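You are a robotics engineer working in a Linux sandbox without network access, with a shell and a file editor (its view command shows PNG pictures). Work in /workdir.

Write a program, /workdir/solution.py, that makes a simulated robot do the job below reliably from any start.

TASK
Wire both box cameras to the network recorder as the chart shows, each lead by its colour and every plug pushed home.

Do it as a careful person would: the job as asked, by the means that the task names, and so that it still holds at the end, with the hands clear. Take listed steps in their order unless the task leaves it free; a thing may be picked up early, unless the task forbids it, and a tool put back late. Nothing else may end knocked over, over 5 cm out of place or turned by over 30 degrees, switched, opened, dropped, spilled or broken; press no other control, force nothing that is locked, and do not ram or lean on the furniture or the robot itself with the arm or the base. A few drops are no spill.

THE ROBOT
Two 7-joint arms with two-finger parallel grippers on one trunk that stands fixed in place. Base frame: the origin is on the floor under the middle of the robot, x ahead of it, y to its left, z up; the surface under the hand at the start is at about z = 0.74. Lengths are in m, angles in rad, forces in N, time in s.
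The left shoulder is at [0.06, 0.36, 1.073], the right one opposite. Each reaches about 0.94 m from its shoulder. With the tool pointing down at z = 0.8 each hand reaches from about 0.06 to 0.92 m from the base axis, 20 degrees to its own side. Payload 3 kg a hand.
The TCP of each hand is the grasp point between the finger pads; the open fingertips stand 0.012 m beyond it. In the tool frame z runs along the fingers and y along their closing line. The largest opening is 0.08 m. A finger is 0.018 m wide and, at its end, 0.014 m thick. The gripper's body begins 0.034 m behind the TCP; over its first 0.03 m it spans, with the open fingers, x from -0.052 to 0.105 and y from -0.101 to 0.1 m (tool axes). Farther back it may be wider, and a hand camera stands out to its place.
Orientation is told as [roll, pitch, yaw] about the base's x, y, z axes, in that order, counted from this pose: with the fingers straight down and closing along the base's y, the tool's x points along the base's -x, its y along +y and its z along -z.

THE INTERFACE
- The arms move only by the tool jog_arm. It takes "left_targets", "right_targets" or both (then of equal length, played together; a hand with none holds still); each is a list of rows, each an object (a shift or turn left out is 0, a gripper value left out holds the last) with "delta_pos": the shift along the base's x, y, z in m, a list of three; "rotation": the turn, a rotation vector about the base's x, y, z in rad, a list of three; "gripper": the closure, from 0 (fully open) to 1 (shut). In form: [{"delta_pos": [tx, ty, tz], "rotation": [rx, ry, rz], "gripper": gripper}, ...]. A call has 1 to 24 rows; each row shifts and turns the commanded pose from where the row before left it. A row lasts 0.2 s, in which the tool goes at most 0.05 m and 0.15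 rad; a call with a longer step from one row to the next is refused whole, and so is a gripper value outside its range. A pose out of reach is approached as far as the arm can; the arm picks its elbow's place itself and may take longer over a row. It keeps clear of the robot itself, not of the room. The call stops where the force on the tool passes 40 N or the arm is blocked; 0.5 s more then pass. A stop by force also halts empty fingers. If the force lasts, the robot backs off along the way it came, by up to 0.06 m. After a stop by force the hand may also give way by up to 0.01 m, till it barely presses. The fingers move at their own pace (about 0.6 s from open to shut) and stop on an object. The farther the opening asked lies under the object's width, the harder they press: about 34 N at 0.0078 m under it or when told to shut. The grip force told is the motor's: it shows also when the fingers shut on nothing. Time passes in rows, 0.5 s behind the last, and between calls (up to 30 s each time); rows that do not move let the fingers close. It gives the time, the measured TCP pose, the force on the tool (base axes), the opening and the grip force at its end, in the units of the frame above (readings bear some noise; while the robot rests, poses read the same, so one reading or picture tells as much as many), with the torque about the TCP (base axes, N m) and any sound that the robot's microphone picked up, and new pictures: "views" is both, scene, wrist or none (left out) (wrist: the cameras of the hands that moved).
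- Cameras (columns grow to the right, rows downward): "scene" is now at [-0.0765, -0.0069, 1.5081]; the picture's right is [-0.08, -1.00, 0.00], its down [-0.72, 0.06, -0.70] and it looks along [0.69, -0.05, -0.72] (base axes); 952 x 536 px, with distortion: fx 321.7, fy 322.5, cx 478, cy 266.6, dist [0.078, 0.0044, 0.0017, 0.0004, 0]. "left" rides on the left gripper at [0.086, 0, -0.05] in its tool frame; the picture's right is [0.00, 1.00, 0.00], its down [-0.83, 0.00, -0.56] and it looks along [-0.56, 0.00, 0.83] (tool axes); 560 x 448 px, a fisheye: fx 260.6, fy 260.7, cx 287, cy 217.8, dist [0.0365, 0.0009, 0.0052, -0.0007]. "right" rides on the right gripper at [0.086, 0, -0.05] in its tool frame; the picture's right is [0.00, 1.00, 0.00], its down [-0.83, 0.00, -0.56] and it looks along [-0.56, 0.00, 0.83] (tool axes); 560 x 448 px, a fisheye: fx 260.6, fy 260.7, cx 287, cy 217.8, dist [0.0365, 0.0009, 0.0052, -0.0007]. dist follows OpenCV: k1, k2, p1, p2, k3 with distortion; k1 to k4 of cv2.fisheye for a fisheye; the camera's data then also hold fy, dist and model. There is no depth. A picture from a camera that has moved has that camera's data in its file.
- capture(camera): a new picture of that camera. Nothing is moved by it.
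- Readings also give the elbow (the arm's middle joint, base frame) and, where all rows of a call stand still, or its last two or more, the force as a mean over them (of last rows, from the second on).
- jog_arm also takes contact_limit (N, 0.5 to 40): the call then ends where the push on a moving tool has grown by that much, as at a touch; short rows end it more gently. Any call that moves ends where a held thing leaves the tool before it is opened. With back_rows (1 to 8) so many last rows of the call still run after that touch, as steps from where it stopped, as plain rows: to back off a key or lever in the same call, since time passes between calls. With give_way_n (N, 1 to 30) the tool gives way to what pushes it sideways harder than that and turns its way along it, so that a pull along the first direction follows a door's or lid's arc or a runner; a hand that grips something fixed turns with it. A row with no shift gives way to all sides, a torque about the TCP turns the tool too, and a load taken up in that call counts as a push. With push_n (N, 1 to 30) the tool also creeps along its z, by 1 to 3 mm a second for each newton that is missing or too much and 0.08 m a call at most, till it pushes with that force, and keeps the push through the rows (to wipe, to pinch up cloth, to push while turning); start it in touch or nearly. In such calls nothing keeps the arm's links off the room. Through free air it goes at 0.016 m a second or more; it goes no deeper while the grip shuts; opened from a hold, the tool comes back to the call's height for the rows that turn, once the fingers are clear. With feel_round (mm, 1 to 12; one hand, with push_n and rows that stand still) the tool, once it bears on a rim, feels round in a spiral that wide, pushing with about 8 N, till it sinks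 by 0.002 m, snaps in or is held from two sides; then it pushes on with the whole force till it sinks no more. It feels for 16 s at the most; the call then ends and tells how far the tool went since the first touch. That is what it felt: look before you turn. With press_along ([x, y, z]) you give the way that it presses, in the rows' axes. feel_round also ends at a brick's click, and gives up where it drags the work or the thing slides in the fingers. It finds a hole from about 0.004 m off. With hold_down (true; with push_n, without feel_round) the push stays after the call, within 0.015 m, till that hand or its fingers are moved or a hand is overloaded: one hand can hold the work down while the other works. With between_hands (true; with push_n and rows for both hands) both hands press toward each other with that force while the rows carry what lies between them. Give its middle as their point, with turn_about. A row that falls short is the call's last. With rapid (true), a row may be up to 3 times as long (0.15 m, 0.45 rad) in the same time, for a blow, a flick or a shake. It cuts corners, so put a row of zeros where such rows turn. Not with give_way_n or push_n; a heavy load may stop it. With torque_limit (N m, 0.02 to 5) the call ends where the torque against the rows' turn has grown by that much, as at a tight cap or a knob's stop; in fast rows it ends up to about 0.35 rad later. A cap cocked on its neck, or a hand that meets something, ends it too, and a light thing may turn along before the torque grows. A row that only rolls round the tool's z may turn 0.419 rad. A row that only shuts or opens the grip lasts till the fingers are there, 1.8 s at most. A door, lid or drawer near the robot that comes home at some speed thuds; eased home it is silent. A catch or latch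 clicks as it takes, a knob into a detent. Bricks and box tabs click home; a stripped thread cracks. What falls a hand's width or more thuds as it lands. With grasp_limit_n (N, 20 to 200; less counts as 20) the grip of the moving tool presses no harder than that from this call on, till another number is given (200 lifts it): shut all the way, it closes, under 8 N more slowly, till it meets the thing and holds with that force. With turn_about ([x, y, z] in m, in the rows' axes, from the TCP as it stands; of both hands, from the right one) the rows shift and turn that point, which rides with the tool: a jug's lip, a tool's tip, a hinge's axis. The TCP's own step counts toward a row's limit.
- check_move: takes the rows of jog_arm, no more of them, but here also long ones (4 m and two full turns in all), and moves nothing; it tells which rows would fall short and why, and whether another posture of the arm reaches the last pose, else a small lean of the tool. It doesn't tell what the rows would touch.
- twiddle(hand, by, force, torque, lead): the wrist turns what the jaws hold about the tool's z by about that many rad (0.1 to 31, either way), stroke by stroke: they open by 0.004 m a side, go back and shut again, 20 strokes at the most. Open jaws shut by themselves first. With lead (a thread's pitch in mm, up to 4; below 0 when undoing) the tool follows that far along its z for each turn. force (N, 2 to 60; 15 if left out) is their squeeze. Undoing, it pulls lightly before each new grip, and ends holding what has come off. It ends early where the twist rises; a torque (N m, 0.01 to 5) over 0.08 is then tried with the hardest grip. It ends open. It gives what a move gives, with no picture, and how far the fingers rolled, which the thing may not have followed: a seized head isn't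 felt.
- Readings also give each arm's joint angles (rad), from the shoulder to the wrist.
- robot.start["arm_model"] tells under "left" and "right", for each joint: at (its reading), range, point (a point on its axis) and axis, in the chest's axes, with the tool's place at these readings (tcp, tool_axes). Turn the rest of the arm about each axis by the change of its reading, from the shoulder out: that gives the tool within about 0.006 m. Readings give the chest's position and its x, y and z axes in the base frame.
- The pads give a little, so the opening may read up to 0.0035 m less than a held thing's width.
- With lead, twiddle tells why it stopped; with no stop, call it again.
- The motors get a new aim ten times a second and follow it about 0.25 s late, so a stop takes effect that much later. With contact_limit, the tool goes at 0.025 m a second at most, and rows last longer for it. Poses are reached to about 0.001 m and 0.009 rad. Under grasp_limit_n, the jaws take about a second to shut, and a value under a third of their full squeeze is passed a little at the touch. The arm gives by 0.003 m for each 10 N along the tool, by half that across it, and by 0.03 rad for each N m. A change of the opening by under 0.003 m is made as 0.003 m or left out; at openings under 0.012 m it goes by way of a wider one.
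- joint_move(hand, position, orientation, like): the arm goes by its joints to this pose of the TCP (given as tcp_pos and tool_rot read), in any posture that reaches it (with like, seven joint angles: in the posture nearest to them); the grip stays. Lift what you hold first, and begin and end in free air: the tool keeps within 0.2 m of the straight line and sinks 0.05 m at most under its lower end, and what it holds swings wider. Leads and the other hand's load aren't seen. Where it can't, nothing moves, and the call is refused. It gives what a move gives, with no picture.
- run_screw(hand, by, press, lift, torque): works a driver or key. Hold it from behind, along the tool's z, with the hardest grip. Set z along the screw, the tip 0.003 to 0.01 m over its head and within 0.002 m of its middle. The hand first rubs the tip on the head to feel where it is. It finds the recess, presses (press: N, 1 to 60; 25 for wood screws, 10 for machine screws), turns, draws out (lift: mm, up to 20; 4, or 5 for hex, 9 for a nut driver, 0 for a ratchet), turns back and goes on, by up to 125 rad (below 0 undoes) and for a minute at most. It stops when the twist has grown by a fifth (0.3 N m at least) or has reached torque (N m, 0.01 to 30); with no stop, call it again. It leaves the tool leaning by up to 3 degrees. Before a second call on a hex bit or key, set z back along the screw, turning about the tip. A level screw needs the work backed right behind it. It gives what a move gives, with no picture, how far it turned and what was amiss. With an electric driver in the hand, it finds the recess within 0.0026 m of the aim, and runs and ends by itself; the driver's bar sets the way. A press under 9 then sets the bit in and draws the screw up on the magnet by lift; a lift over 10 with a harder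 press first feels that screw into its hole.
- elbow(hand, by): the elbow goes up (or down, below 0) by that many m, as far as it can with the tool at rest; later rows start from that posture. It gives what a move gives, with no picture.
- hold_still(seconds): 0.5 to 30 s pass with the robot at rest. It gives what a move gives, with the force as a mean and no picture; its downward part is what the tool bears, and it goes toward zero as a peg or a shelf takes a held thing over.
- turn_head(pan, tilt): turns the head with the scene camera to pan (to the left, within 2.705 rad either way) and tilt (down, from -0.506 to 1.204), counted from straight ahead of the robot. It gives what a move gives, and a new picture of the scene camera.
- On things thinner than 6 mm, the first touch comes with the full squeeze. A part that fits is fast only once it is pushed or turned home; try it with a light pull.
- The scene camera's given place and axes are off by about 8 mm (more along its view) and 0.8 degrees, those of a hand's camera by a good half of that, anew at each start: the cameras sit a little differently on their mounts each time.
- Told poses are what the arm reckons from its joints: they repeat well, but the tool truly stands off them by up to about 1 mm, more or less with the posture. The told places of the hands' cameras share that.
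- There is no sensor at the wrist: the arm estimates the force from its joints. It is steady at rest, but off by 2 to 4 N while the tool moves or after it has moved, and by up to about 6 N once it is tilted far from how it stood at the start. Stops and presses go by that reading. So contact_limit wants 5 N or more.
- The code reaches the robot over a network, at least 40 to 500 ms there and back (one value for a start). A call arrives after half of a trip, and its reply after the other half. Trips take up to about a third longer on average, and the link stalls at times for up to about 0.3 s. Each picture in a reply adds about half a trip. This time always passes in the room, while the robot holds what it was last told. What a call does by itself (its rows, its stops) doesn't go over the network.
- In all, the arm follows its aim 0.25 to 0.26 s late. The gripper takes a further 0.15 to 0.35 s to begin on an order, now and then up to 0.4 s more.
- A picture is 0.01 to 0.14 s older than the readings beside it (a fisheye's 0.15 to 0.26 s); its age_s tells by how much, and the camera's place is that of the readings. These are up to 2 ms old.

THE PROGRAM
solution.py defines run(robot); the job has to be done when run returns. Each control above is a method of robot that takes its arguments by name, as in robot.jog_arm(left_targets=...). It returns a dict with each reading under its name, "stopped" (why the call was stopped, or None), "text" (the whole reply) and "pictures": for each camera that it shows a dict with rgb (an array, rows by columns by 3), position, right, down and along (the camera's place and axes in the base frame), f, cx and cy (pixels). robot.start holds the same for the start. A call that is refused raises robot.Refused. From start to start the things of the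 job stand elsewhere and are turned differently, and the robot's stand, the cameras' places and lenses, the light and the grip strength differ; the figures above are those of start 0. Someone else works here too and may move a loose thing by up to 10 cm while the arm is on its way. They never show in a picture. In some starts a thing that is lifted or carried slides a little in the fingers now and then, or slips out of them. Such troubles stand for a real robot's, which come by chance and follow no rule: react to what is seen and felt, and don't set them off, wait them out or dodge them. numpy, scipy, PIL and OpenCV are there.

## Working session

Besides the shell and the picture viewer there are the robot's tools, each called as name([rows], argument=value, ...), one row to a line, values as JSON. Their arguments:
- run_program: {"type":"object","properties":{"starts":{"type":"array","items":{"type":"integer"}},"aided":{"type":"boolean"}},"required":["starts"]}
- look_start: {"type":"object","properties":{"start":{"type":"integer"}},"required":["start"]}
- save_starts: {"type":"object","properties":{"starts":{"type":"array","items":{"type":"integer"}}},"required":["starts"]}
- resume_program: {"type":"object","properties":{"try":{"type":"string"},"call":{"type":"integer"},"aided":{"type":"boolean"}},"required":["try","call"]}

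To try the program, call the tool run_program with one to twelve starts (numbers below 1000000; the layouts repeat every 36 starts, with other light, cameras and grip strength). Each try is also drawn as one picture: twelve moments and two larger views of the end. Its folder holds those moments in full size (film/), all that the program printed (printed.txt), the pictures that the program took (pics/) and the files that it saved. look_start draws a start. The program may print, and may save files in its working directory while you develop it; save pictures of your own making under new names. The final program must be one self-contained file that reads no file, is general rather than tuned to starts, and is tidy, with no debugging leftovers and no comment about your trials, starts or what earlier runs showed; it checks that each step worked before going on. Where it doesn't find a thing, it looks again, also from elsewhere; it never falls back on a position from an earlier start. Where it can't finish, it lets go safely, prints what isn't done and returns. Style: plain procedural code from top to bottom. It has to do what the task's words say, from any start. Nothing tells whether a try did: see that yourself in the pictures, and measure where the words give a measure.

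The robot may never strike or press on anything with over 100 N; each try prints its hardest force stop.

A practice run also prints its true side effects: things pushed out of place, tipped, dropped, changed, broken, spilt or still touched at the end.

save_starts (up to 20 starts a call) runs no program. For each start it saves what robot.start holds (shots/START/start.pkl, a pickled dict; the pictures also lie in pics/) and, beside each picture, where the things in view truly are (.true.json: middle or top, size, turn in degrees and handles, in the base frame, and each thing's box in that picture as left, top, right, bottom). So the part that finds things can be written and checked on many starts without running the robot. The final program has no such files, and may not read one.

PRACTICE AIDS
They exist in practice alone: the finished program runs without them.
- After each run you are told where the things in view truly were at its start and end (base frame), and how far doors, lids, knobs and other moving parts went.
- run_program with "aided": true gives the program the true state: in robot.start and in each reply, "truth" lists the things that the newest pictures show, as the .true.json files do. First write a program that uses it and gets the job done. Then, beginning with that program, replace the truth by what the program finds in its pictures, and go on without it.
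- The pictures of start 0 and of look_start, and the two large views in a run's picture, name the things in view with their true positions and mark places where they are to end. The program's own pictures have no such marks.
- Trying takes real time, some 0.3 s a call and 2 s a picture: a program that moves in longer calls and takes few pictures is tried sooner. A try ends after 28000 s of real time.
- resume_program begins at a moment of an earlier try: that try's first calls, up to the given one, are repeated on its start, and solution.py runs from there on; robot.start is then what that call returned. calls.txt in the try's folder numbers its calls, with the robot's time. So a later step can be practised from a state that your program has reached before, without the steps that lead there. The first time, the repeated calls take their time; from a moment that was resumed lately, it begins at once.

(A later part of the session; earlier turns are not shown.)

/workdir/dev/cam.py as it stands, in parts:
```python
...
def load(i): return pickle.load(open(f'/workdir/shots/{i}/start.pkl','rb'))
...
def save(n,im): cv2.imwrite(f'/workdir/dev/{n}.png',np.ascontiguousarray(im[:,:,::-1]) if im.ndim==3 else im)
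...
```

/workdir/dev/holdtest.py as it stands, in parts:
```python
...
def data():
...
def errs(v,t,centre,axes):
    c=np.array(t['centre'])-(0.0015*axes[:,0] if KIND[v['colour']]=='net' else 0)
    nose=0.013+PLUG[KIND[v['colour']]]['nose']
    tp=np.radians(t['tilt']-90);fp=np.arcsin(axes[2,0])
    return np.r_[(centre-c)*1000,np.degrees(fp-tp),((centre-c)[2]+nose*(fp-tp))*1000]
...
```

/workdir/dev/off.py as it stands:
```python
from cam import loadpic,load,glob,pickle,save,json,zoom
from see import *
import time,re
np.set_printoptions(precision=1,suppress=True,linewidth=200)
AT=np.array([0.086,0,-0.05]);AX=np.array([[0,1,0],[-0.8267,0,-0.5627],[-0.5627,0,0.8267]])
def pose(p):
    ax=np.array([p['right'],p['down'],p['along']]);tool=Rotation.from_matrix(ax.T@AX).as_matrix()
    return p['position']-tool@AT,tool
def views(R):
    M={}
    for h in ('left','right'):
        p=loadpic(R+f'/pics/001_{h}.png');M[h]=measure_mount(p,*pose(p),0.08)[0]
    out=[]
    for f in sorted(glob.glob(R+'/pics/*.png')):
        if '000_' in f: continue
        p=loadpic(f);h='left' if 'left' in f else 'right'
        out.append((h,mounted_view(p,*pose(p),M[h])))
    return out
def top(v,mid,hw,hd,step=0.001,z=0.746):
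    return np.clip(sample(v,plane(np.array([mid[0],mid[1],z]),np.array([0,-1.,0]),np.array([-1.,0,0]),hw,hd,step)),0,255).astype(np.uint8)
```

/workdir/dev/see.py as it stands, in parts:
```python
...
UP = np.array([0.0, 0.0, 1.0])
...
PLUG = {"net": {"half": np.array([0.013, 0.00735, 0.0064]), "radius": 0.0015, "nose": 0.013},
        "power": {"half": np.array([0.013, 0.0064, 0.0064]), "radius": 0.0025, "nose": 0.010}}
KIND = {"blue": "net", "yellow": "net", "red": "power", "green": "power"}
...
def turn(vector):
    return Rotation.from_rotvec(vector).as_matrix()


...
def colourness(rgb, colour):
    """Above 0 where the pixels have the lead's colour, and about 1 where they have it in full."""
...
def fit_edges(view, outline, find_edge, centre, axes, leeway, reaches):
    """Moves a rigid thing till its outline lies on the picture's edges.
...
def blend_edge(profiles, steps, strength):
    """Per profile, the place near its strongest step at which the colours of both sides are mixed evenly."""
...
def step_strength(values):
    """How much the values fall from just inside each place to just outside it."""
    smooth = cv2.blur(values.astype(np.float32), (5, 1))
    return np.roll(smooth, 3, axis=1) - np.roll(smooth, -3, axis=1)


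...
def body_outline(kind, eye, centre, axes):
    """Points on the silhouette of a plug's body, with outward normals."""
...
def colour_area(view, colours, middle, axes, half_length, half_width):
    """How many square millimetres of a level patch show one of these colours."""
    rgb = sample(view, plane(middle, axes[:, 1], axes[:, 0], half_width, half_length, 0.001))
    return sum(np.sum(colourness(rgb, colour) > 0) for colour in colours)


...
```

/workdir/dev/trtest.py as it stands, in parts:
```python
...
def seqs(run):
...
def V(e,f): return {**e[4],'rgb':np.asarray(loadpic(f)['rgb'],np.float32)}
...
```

View /workdir/dev/t.png

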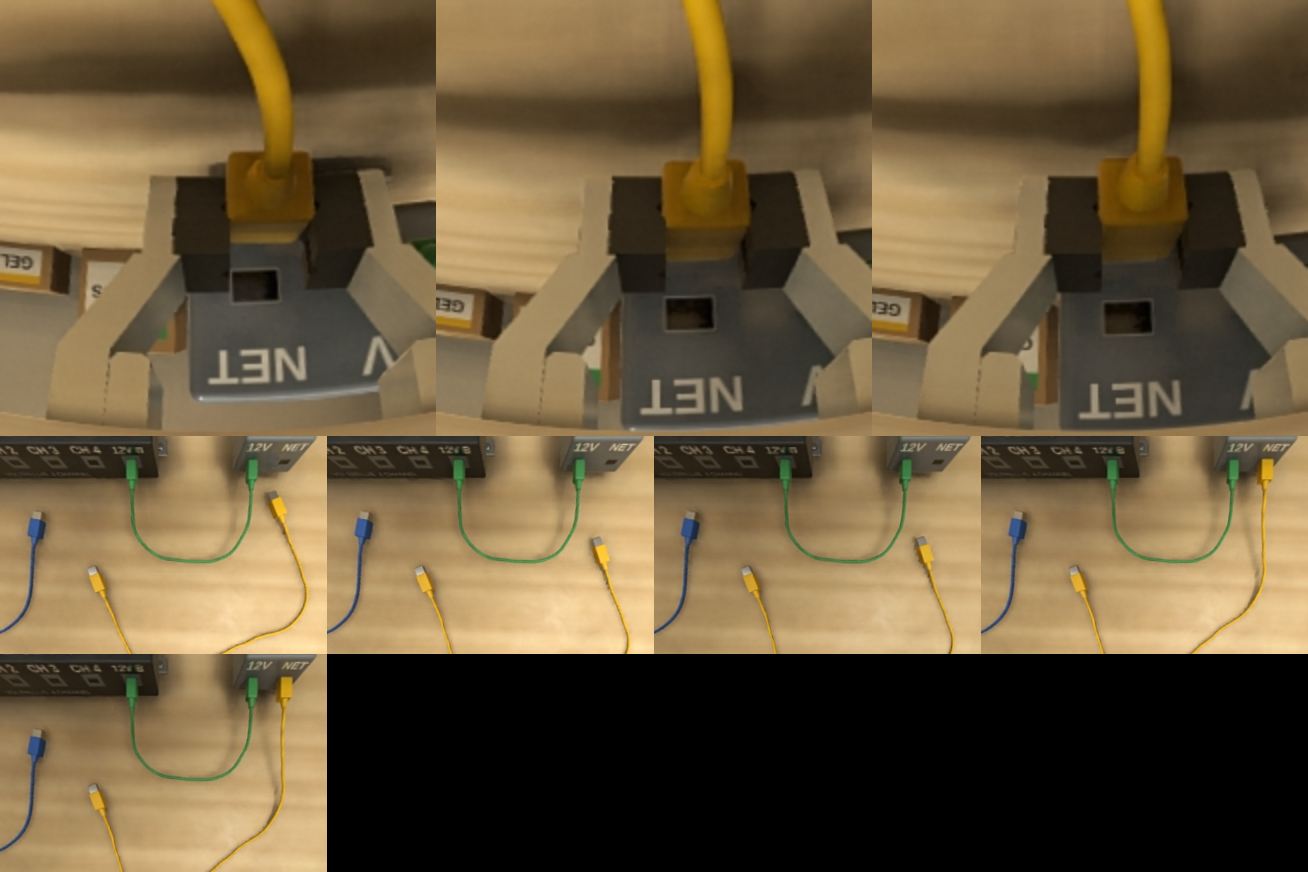

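```bash
cd /workdir/dev; cat holdtest.py | head -30; python3 - <<'EOF'
import glob,numpy as np,cv2,pickle
from PIL import Image
T=[]
for d,ns in (('025_start55272',None),('030_start441424',(163,169)),('030_start442472',(185,192))):
    if ns is None:
        log,_=pickle.load(open('/workdir/runs/'+d+'/views.pkl','rb'))
        ns=[c for h,c,w,_,v in log if w=='check_hold' and 104<c<140]
    fs=[f for f in sorted(glob.glob(f'/workdir/runs/{d}/pics/*.png'))]
    for n in ns:
        f=min(fs,key=lambda f:abs(int(f.split('/')[-1][:3])-n)); print(n,f)
        im=cv2.resize(np.array(Image.open(f).convert('RGB'))[260:410,210:360],(220,220)); cv2.putText(im,d.split('start')[1]+' '+str(n),(4,18),0,0.55,(255,255,255),2); T.append(im)
Image.fromarray(np.hstack(T)).save('ta.png')
EOF
```

```text
import sys
from trtest import *
import os
def data():
    out=[]
    for R in sorted(glob.glob('/workdir/runs/01[4-9]_start*')+glob.glob('/workdir/runs/0[2-9]*_start*')):
        run=R.split('/')[-1]
        if not os.path.exists(R+'/views.pkl'): continue
        seq,dev=seqs(run)
        for e,f in seq:
            v=e[4]
            if 'hold' in v and v['truth']:
                c=v['tcp']+v['tool']@v['hold'][0]
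                t=min(v['truth'],key=lambda t:np.linalg.norm(np.array(t['centre'])-c))
                if np.linalg.norm(np.array(t['centre'])-c)<0.03: out.append((run,e,f,t))
    return out
def errs(v,t,centre,axes):
    c=np.array(t['centre'])-(0.0015*axes[:,0] if KIND[v['colour']]=='net' else 0)
    nose=0.013+PLUG[KIND[v['colour']]]['nose']
    tp=np.radians(t['tilt']-90);fp=np.arcsin(axes[2,0])
    return np.r_[(centre-c)*1000,np.degrees(fp-tp),((centre-c)[2]+nose*(fp-tp))*1000]
if __name__=='__main__':
    D=data();print(len(D))
    for name,lee in (('now',[0.002,0.0004,0.004,0.01,0.12,0.015]),('tight',[0.001,0.0004,0.001,0.01,0.02,0.015]),('tighter',[0.0005,0.0004,0.0005,0.01,0.008,0.01])):
        E=[];S=[]
        for run,e,f,t in D:
            v=V(e,f);c=v['tcp']+v['tool']@v['hold'][0];a=v['tool']@v['hold'][1]
            ce,ax,sh=fit_plug(v,v['colour'],c,a,lee,(8,4,2,2) if name=='now' else (5,3,2))
            E.append(errs(v,t,ce,ax));S.append(sh)
        E=np.array(E);print(name,'mean',E.mean(0),'sd',E.std(0),'max',np.abs(E).max(0),'share',np.round(np.percentile(S,[0,5,50]),2).tolist())
115 /workdir/runs/025_start55272/pics/110_left.png
132 /workdir/runs/025_start55272/pics/132_right.png
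163 /workdir/runs/030_start441424/pics/163_right.png
169 /workdir/runs/030_start441424/pics/169_right.png
185 /workdir/runs/030_start442472/pics/185_left.png
192 /workdir/runs/030_start442472/pics/192_left.png
```

View /workdir/dev/ta.png

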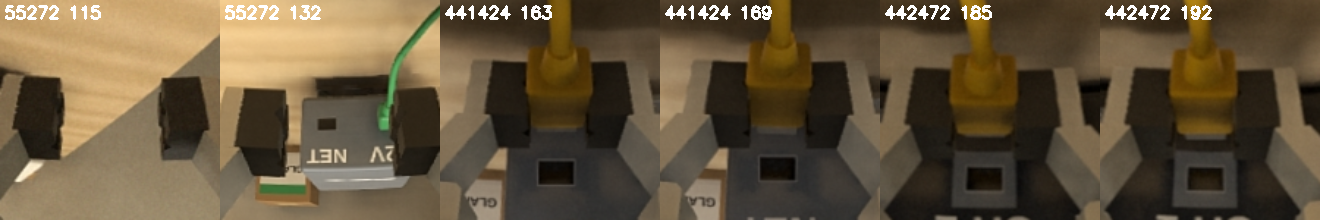

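```bash
cd /workdir/dev; cat > holdtest4.py <<'EOF'
from holdtest import *
import see
from multiprocessing import Pool
from off import views as offviews
from PIL import Image
def fit(v,colour,c,a,bias):
    def edge(profiles,steps):
        o,i,u=blend_edge(profiles,steps,step_strength(np.clip(colourness(profiles,colour)+bias,-0.3,0.6)))
        return o,(colourness(i,colour)+bias>0)&(colourness(u,colour)+bias<0.1)
    lee=[0.002,0.0004,0.004,0.01,0.12,0.015]
    fits=[fit_edges(v,lambda at,t:body_outline(KIND[colour],v['eye'],at,t),edge,c+d*UP,a@turn([0,p,0]),lee,(8,4,2,2)) for d,p in ((0,0),(-0.004,0),(0,0.25),(0,-0.25))]
    return max(fits,key=lambda f:f[2]+0.12*(f is fits[0]))
BI=(0,0.15,0.25,0.35,0.45)
def job(x):
    run,e,f,t=x; v=V(e,f);c0=v['tcp']+v['tool']@v['hold'][0];a0=v['tool']@v['hold'][1]
    rng=np.random.default_rng(e[1]); out=[]
    for slip in (0,1):
        c,a=c0,a0
        if slip:
            c=c+np.array([rng.uniform(-0.004,0.004),0,rng.uniform(0,0.004)])*rng.integers(0,2,3);a=a@turn([0,rng.uniform(-0.3,0.3)*rng.integers(0,2),0])
        out.append([(errs(v,t,*r[:2])[4],errs(v,t,*r[:2])[1],r[2]) for r in (fit(v,v['colour'],c,a,b) for b in BI)])
    return v['colour'],out
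if __name__=='__main__':
    D=data(); print(len(D))
    with Pool(4) as p: res=p.map(job,D)
    for col in KIND:
        A=np.array([o for c,o in res if c==col]); print(col,len(A))
        for k,b in enumerate(BI):
            e=A[:,:,k,0]; print('  bias',b,'median',np.round(np.median(e[:,0]),2),'sd',np.round(e[:,0].std(),2),'bad',(np.abs(e+0.5)>1.5).sum(0),'y sd',np.round(A[:,0,k,1].std(),2),'share',np.round(np.percentile(A[:,0,k,2],[0,5,50]),2).tolist())
    seq,_=seqs('025_start55272'); T=[]
    for e,f in seq:
        if e[2]=='check_hold' and 104<e[1]<140:
            v=V(e,f);c0=v['tcp']+v['tool']@v['hold'][0];a0=v['tool']@v['hold'][1]
            print(e[1],[(round(float(np.arcsin(r[1][2,0])),2),round(float(r[2]),2)) for r in (fit(v,'yellow',c0,a0,b) for b in BI)])
            T.append(cv2.resize(np.clip(v['rgb'][260:410,210:360],0,255).astype(np.uint8),(260,260)))
    Image.fromarray(np.hstack(T)).save('ta.png')
EOF
OMP_NUM_THREADS=1 timeout 550 python3 holdtest4.py
```

```text
162
blue 40
  bias 0 median -0.61 sd 0.6 bad [0 0] y sd 0.51 share [0.67, 0.71, 0.81]
  bias 0.15 median -0.45 sd 0.6 bad [0 0] y sd 0.51 share [0.68, 0.72, 0.82]
  bias 0.25 median -0.34 sd 0.6 bad [0 0] y sd 0.52 share [0.67, 0.76, 0.84]
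  bias 0.35 median -0.23 sd 0.62 bad [1 0] y sd 0.52 share [0.72, 0.79, 0.85]
  bias 0.45 median -0.16 sd 0.65 bad [4 2] y sd 0.52 share [0.72, 0.8, 0.85]
yellow 42
  bias 0 median -0.4 sd 0.74 bad [0 1] y sd 0.56 share [0.53, 0.7, 0.83]
  bias 0.15 median -0.24 sd 0.67 bad [0 0] y sd 0.56 share [0.62, 0.67, 0.86]
  bias 0.25 median -0.12 sd 0.63 bad [1 1] y sd 0.55 share [0.62, 0.68, 0.86]
  bias 0.35 median 0.01 sd 0.59 bad [2 2] y sd 0.55 share [0.62, 0.65, 0.85]
  bias 0.45 median 0.11 sd 0.56 bad [3 4] y sd 0.55 share [0.62, 0.65, 0.83]
red 40
  bias 0 median -0.57 sd 0.58 bad [0 0] y sd 0.53 share [0.62, 0.65, 0.76]
  bias 0.15 median -0.43 sd 0.59 bad [0 3] y sd 0.53 share [0.57, 0.66, 0.75]
  bias 0.25 median -0.37 sd 0.66 bad [1 1] y sd 0.53 share [0.58, 0.62, 0.75]
  bias 0.35 median -0.26 sd 0.66 bad [1 1] y sd 0.53 share [0.56, 0.6, 0.74]
  bias 0.45 median -0.25 sd 0.67 bad [1 1] y sd 0.53 share [0.49, 0.6, 0.7]
green 40
  bias 0 median -0.79 sd 0.58 bad [1 2] y sd 0.56 share [0.54, 0.64, 0.75]
  bias 0.15 median -0.71 sd 0.64 bad [1 1] y sd 0.57 share [0.6, 0.65, 0.76]
  bias 0.25 median -0.68 sd 0.56 bad [0 1] y sd 0.57 share [0.61, 0.67, 0.78]
  bias 0.35 median -0.6 sd 0.53 bad [1 3] y sd 0.57 share [0.61, 0.65, 0.75]
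  bias 0.45 median -0.6 sd 0.44 bad [0 2] y sd 0.59 share [0.58, 0.65, 0.74]
115 [(-0.26, 0.72), (-0.0, 0.79), (-0.0, 0.83), (-0.0, 0.81), (-0.0, 0.81)]
132 [(0.01, 0.81), (0.01, 0.85), (0.01, 0.9), (0.01, 0.88), (0.02, 0.86)]
```

View /workdir/dev/ta.png

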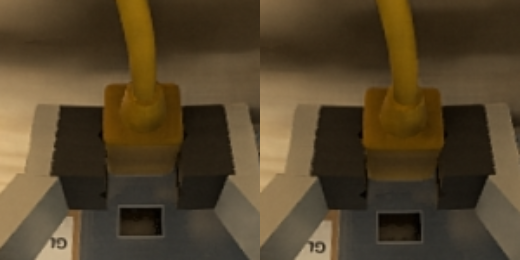

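```bash
cd /workdir/dev; cat > holdtest5.py <<'EOF'
from holdtest4 import *
import off
BI=(0,0.15,0.2,0.25,0.3)
def job(R):
    out=[]
    fs=[f for f in sorted(glob.glob(R+'/pics/*.png')) if '000_' not in f]
    for f,(h,v) in zip(fs,off.views(R)):
        if v['tcp'][2]<0.80:
            c=np.array([0.727,v['tcp'][1],0.767])
            col=max(KIND,key=lambda k:colour_area(v,[k],c,np.eye(3),0.012,0.005))
            c[0]=0.7665-PLUG[KIND[col]]['nose']-0.028
            r=[fit(v,col,c,np.eye(3),b) for b in BI]
            out.append((R.split('/')[-1],f.split('/')[-1],col,[np.arcsin(x[1][2,0]) for x in r],[(x[0][2]-0.767+0.025*x[1][2,0])*1000 for x in r],[x[2] for x in r]))
    return out
if __name__=='__main__':
    Rs=[R for n in ('022','023','026','028','029','030') for R in sorted(glob.glob(f'/workdir/runs/{n}_start*'))]
    with Pool(4) as p: res=sum(p.map(job,Rs),[])
    pickle.dump(res,open('h5.pkl','wb')); print(len(res))
    for col in KIND:
        P=np.array([r[3] for r in res if r[2]==col]);N=np.array([r[4] for r in res if r[2]==col]);S=np.array([r[5] for r in res if r[2]==col])
        print(col,len(P),'pitched',(np.abs(P)>0.12).sum(0),'nose off',(np.abs(N-np.median(N,0))>2.5).sum(0),'median',np.round(np.median(N,0),2).tolist(),'min share',np.round(S.min(0),2).tolist())
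    for r in res:
        if np.ptp(r[4])>2.5 or np.abs(r[3]).max()>0.12: print(r[0][9:],r[1][:3],r[2],np.round(r[3],2).tolist(),np.round(r[4],1).tolist())
EOF
OMP_NUM_THREADS=1 timeout 570 python3 holdtest5.py
```

```text
585
blue 144 pitched [3 3 3 3 3] nose off [6 6 8 7 7] median [-0.31, -0.16, -0.05, -0.01, 0.03] min share [0.67, 0.67, 0.67, 0.69, 0.71]
yellow 149 pitched [7 4 4 4 4] nose off [13 11 10  8  9] median [-0.14, 0.13, 0.21, 0.26, 0.35] min share [0.65, 0.67, 0.67, 0.65, 0.62]
red 145 pitched [2 1 3 3 2] nose off [1 2 4 4 3] median [-0.53, -0.58, -0.54, -0.51, -0.5] min share [0.57, 0.54, 0.61, 0.62, 0.57]
green 147 pitched [4 4 3 3 3] nose off [7 6 7 7 9] median [-0.41, -0.38, -0.34, -0.35, -0.3] min share [0.58, 0.57, 0.54, 0.56, 0.57]
108016 027 green [-0.26, 0.02, 0.02, 0.02, 0.02] [-11.4, -2.0, -2.0, -2.0, -1.9]
288008 028 green [0.13, 0.14, 0.13, 0.13, 0.04] [1.2, 1.3, 1.3, 1.4, -0.2]
432022 156 yellow [-0.28, 0.02, 0.02, 0.02, 0.02] [-9.9, 0.8, 0.9, 0.9, 1.1]
72015 095 green [0.1, 0.13, 0.07, 0.05, 0.05] [-0.3, 0.4, -0.4, -0.7, -0.7]
72015 179 blue [0.14, 0.14, 0.14, 0.14, 0.14] [2.0, 2.1, 2.2, 2.3, 2.3]
540002 200 yellow [0.26, 0.3, 0.13, 0.13, 0.29] [3.2, 4.0, 1.3, 1.4, 4.1]
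648012 311 yellow [-0.19, -0.19, -0.19, -0.19, -0.19] [-2.1, -1.9, -1.8, -1.8, -1.8]
684017 298 red [0.14, 0.03, 0.03, 0.04, 0.03] [0.7, -1.1, -1.1, -1.0, -1.1]
720021 226 blue [0.2, 0.2, 0.2, 0.2, 0.2] [2.5, 2.7, 2.7, 2.7, 2.8]
792027 029 green [0.07, 0.16, 0.17, 0.17, 0.17] [1.6, 3.6, 3.8, 3.8, 3.7]
792027 096 red [0.07, 0.18, 0.19, 0.05, 0.05] [0.9, 2.9, 3.0, 0.9, 0.9]
97840 076 red [-0.02, -0.02, -0.03, -0.22, -0.26] [-0.8, -0.6, -0.6, -3.8, -4.4]
150059 052 green [0.03, 0.05, 0.0, -0.0, 0.14] [-0.4, 0.2, -0.3, -0.3, 2.0]
150059 115 red [0.02, 0.02, -0.24, -0.24, -0.26] [-0.2, -0.2, -3.7, -3.7, -4.1]
262802 048 green [0.14, 0.03, 0.04, 0.04, 0.04] [1.5, -0.4, -0.3, -0.3, -0.3]
262802 136 red [0.02, 0.02, -0.22, -0.26, 0.02] [-1.5, -1.5, -4.9, -5.5, -1.6]
264871 028 green [0.04, 0.15, 0.15, 0.15, 0.14] [0.8, 2.9, 3.0, 2.9, 2.7]
265558 195 blue [0.17, 0.17, 0.16, 0.17, 0.17] [2.9, 3.0, 3.1, 3.2, 3.2]
266931 118 yellow [-0.21, 0.02, 0.02, 0.02, 0.02] [-8.5, -0.3, -0.3, -0.3, -0.3]
266931 138 yellow [-0.29, -0.01, -0.0, -0.0, -0.0] [-10.7, -0.7, -0.6, -0.5, -0.4]
267617 101 green [0.14, 0.0, 0.01, 0.01, 0.02] [0.3, -2.0, -1.9, -1.8, -1.5]
437235 028 red [0.12, 0.12, 0.12, 0.02, 0.02] [0.8, 0.8, 0.8, -0.8, -0.8]
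440376 204 yellow [0.14, 0.14, 0.14, 0.14, 0.14] [2.6, 2.7, 2.7, 2.7, 2.8]
442472 119 yellow [0.24, 0.24, 0.24, 0.24, 0.23] [1.8, 1.9, 2.0, 2.1, 2.0]
```

```bash
cd /workdir; cmp solution.py dev/final_028.py && echo same; ls dev | head -100; cat dev/build.sh
```

```text
same
a.png
act.py
act_v1.py
act_v2.py
act_v3.py
b.png
ba0.pkl
ba0.py
base.py
build.sh
cam.py
charttest.py
collect.py
exp.py
final_022.py
final_026.py
final_028.py
h5.pkl
hc.py
holdres.npy
holdtest.py
holdtest2.py
holdtest3.py
holdtest4.py
holdtest5.py
lint.py
m0.png
m1.png
m2.png
mont.py
motion.py
off.py
rowfind.py
see.py
see_v1.py
see_v2.py
sheet.py
sol_012.py
sol_014.py
sol_016.py
sol_020.py
steps.py
summ.py
t.png
t0.png
t1.png
t1.py
t10.py
t2.py
t3.py
t4.py
t5.py
t6.py
t7.py
t8.py
t9.py
ta.png
tb.png
tops.py
trtest.py
#!/bin/bash
cd /workdir/dev
if [ "$1" = final ]; then cat see.py act.py | grep -v '#D$' | python3 -c "import sys;print(sys.stdin.read().rstrip())" > ../solution.py; else cat see.py act.py > ../solution.py; fi
python3 -c "import ast;ast.parse(open('/workdir/solution.py').read())" && wc -l ../solution.py
```

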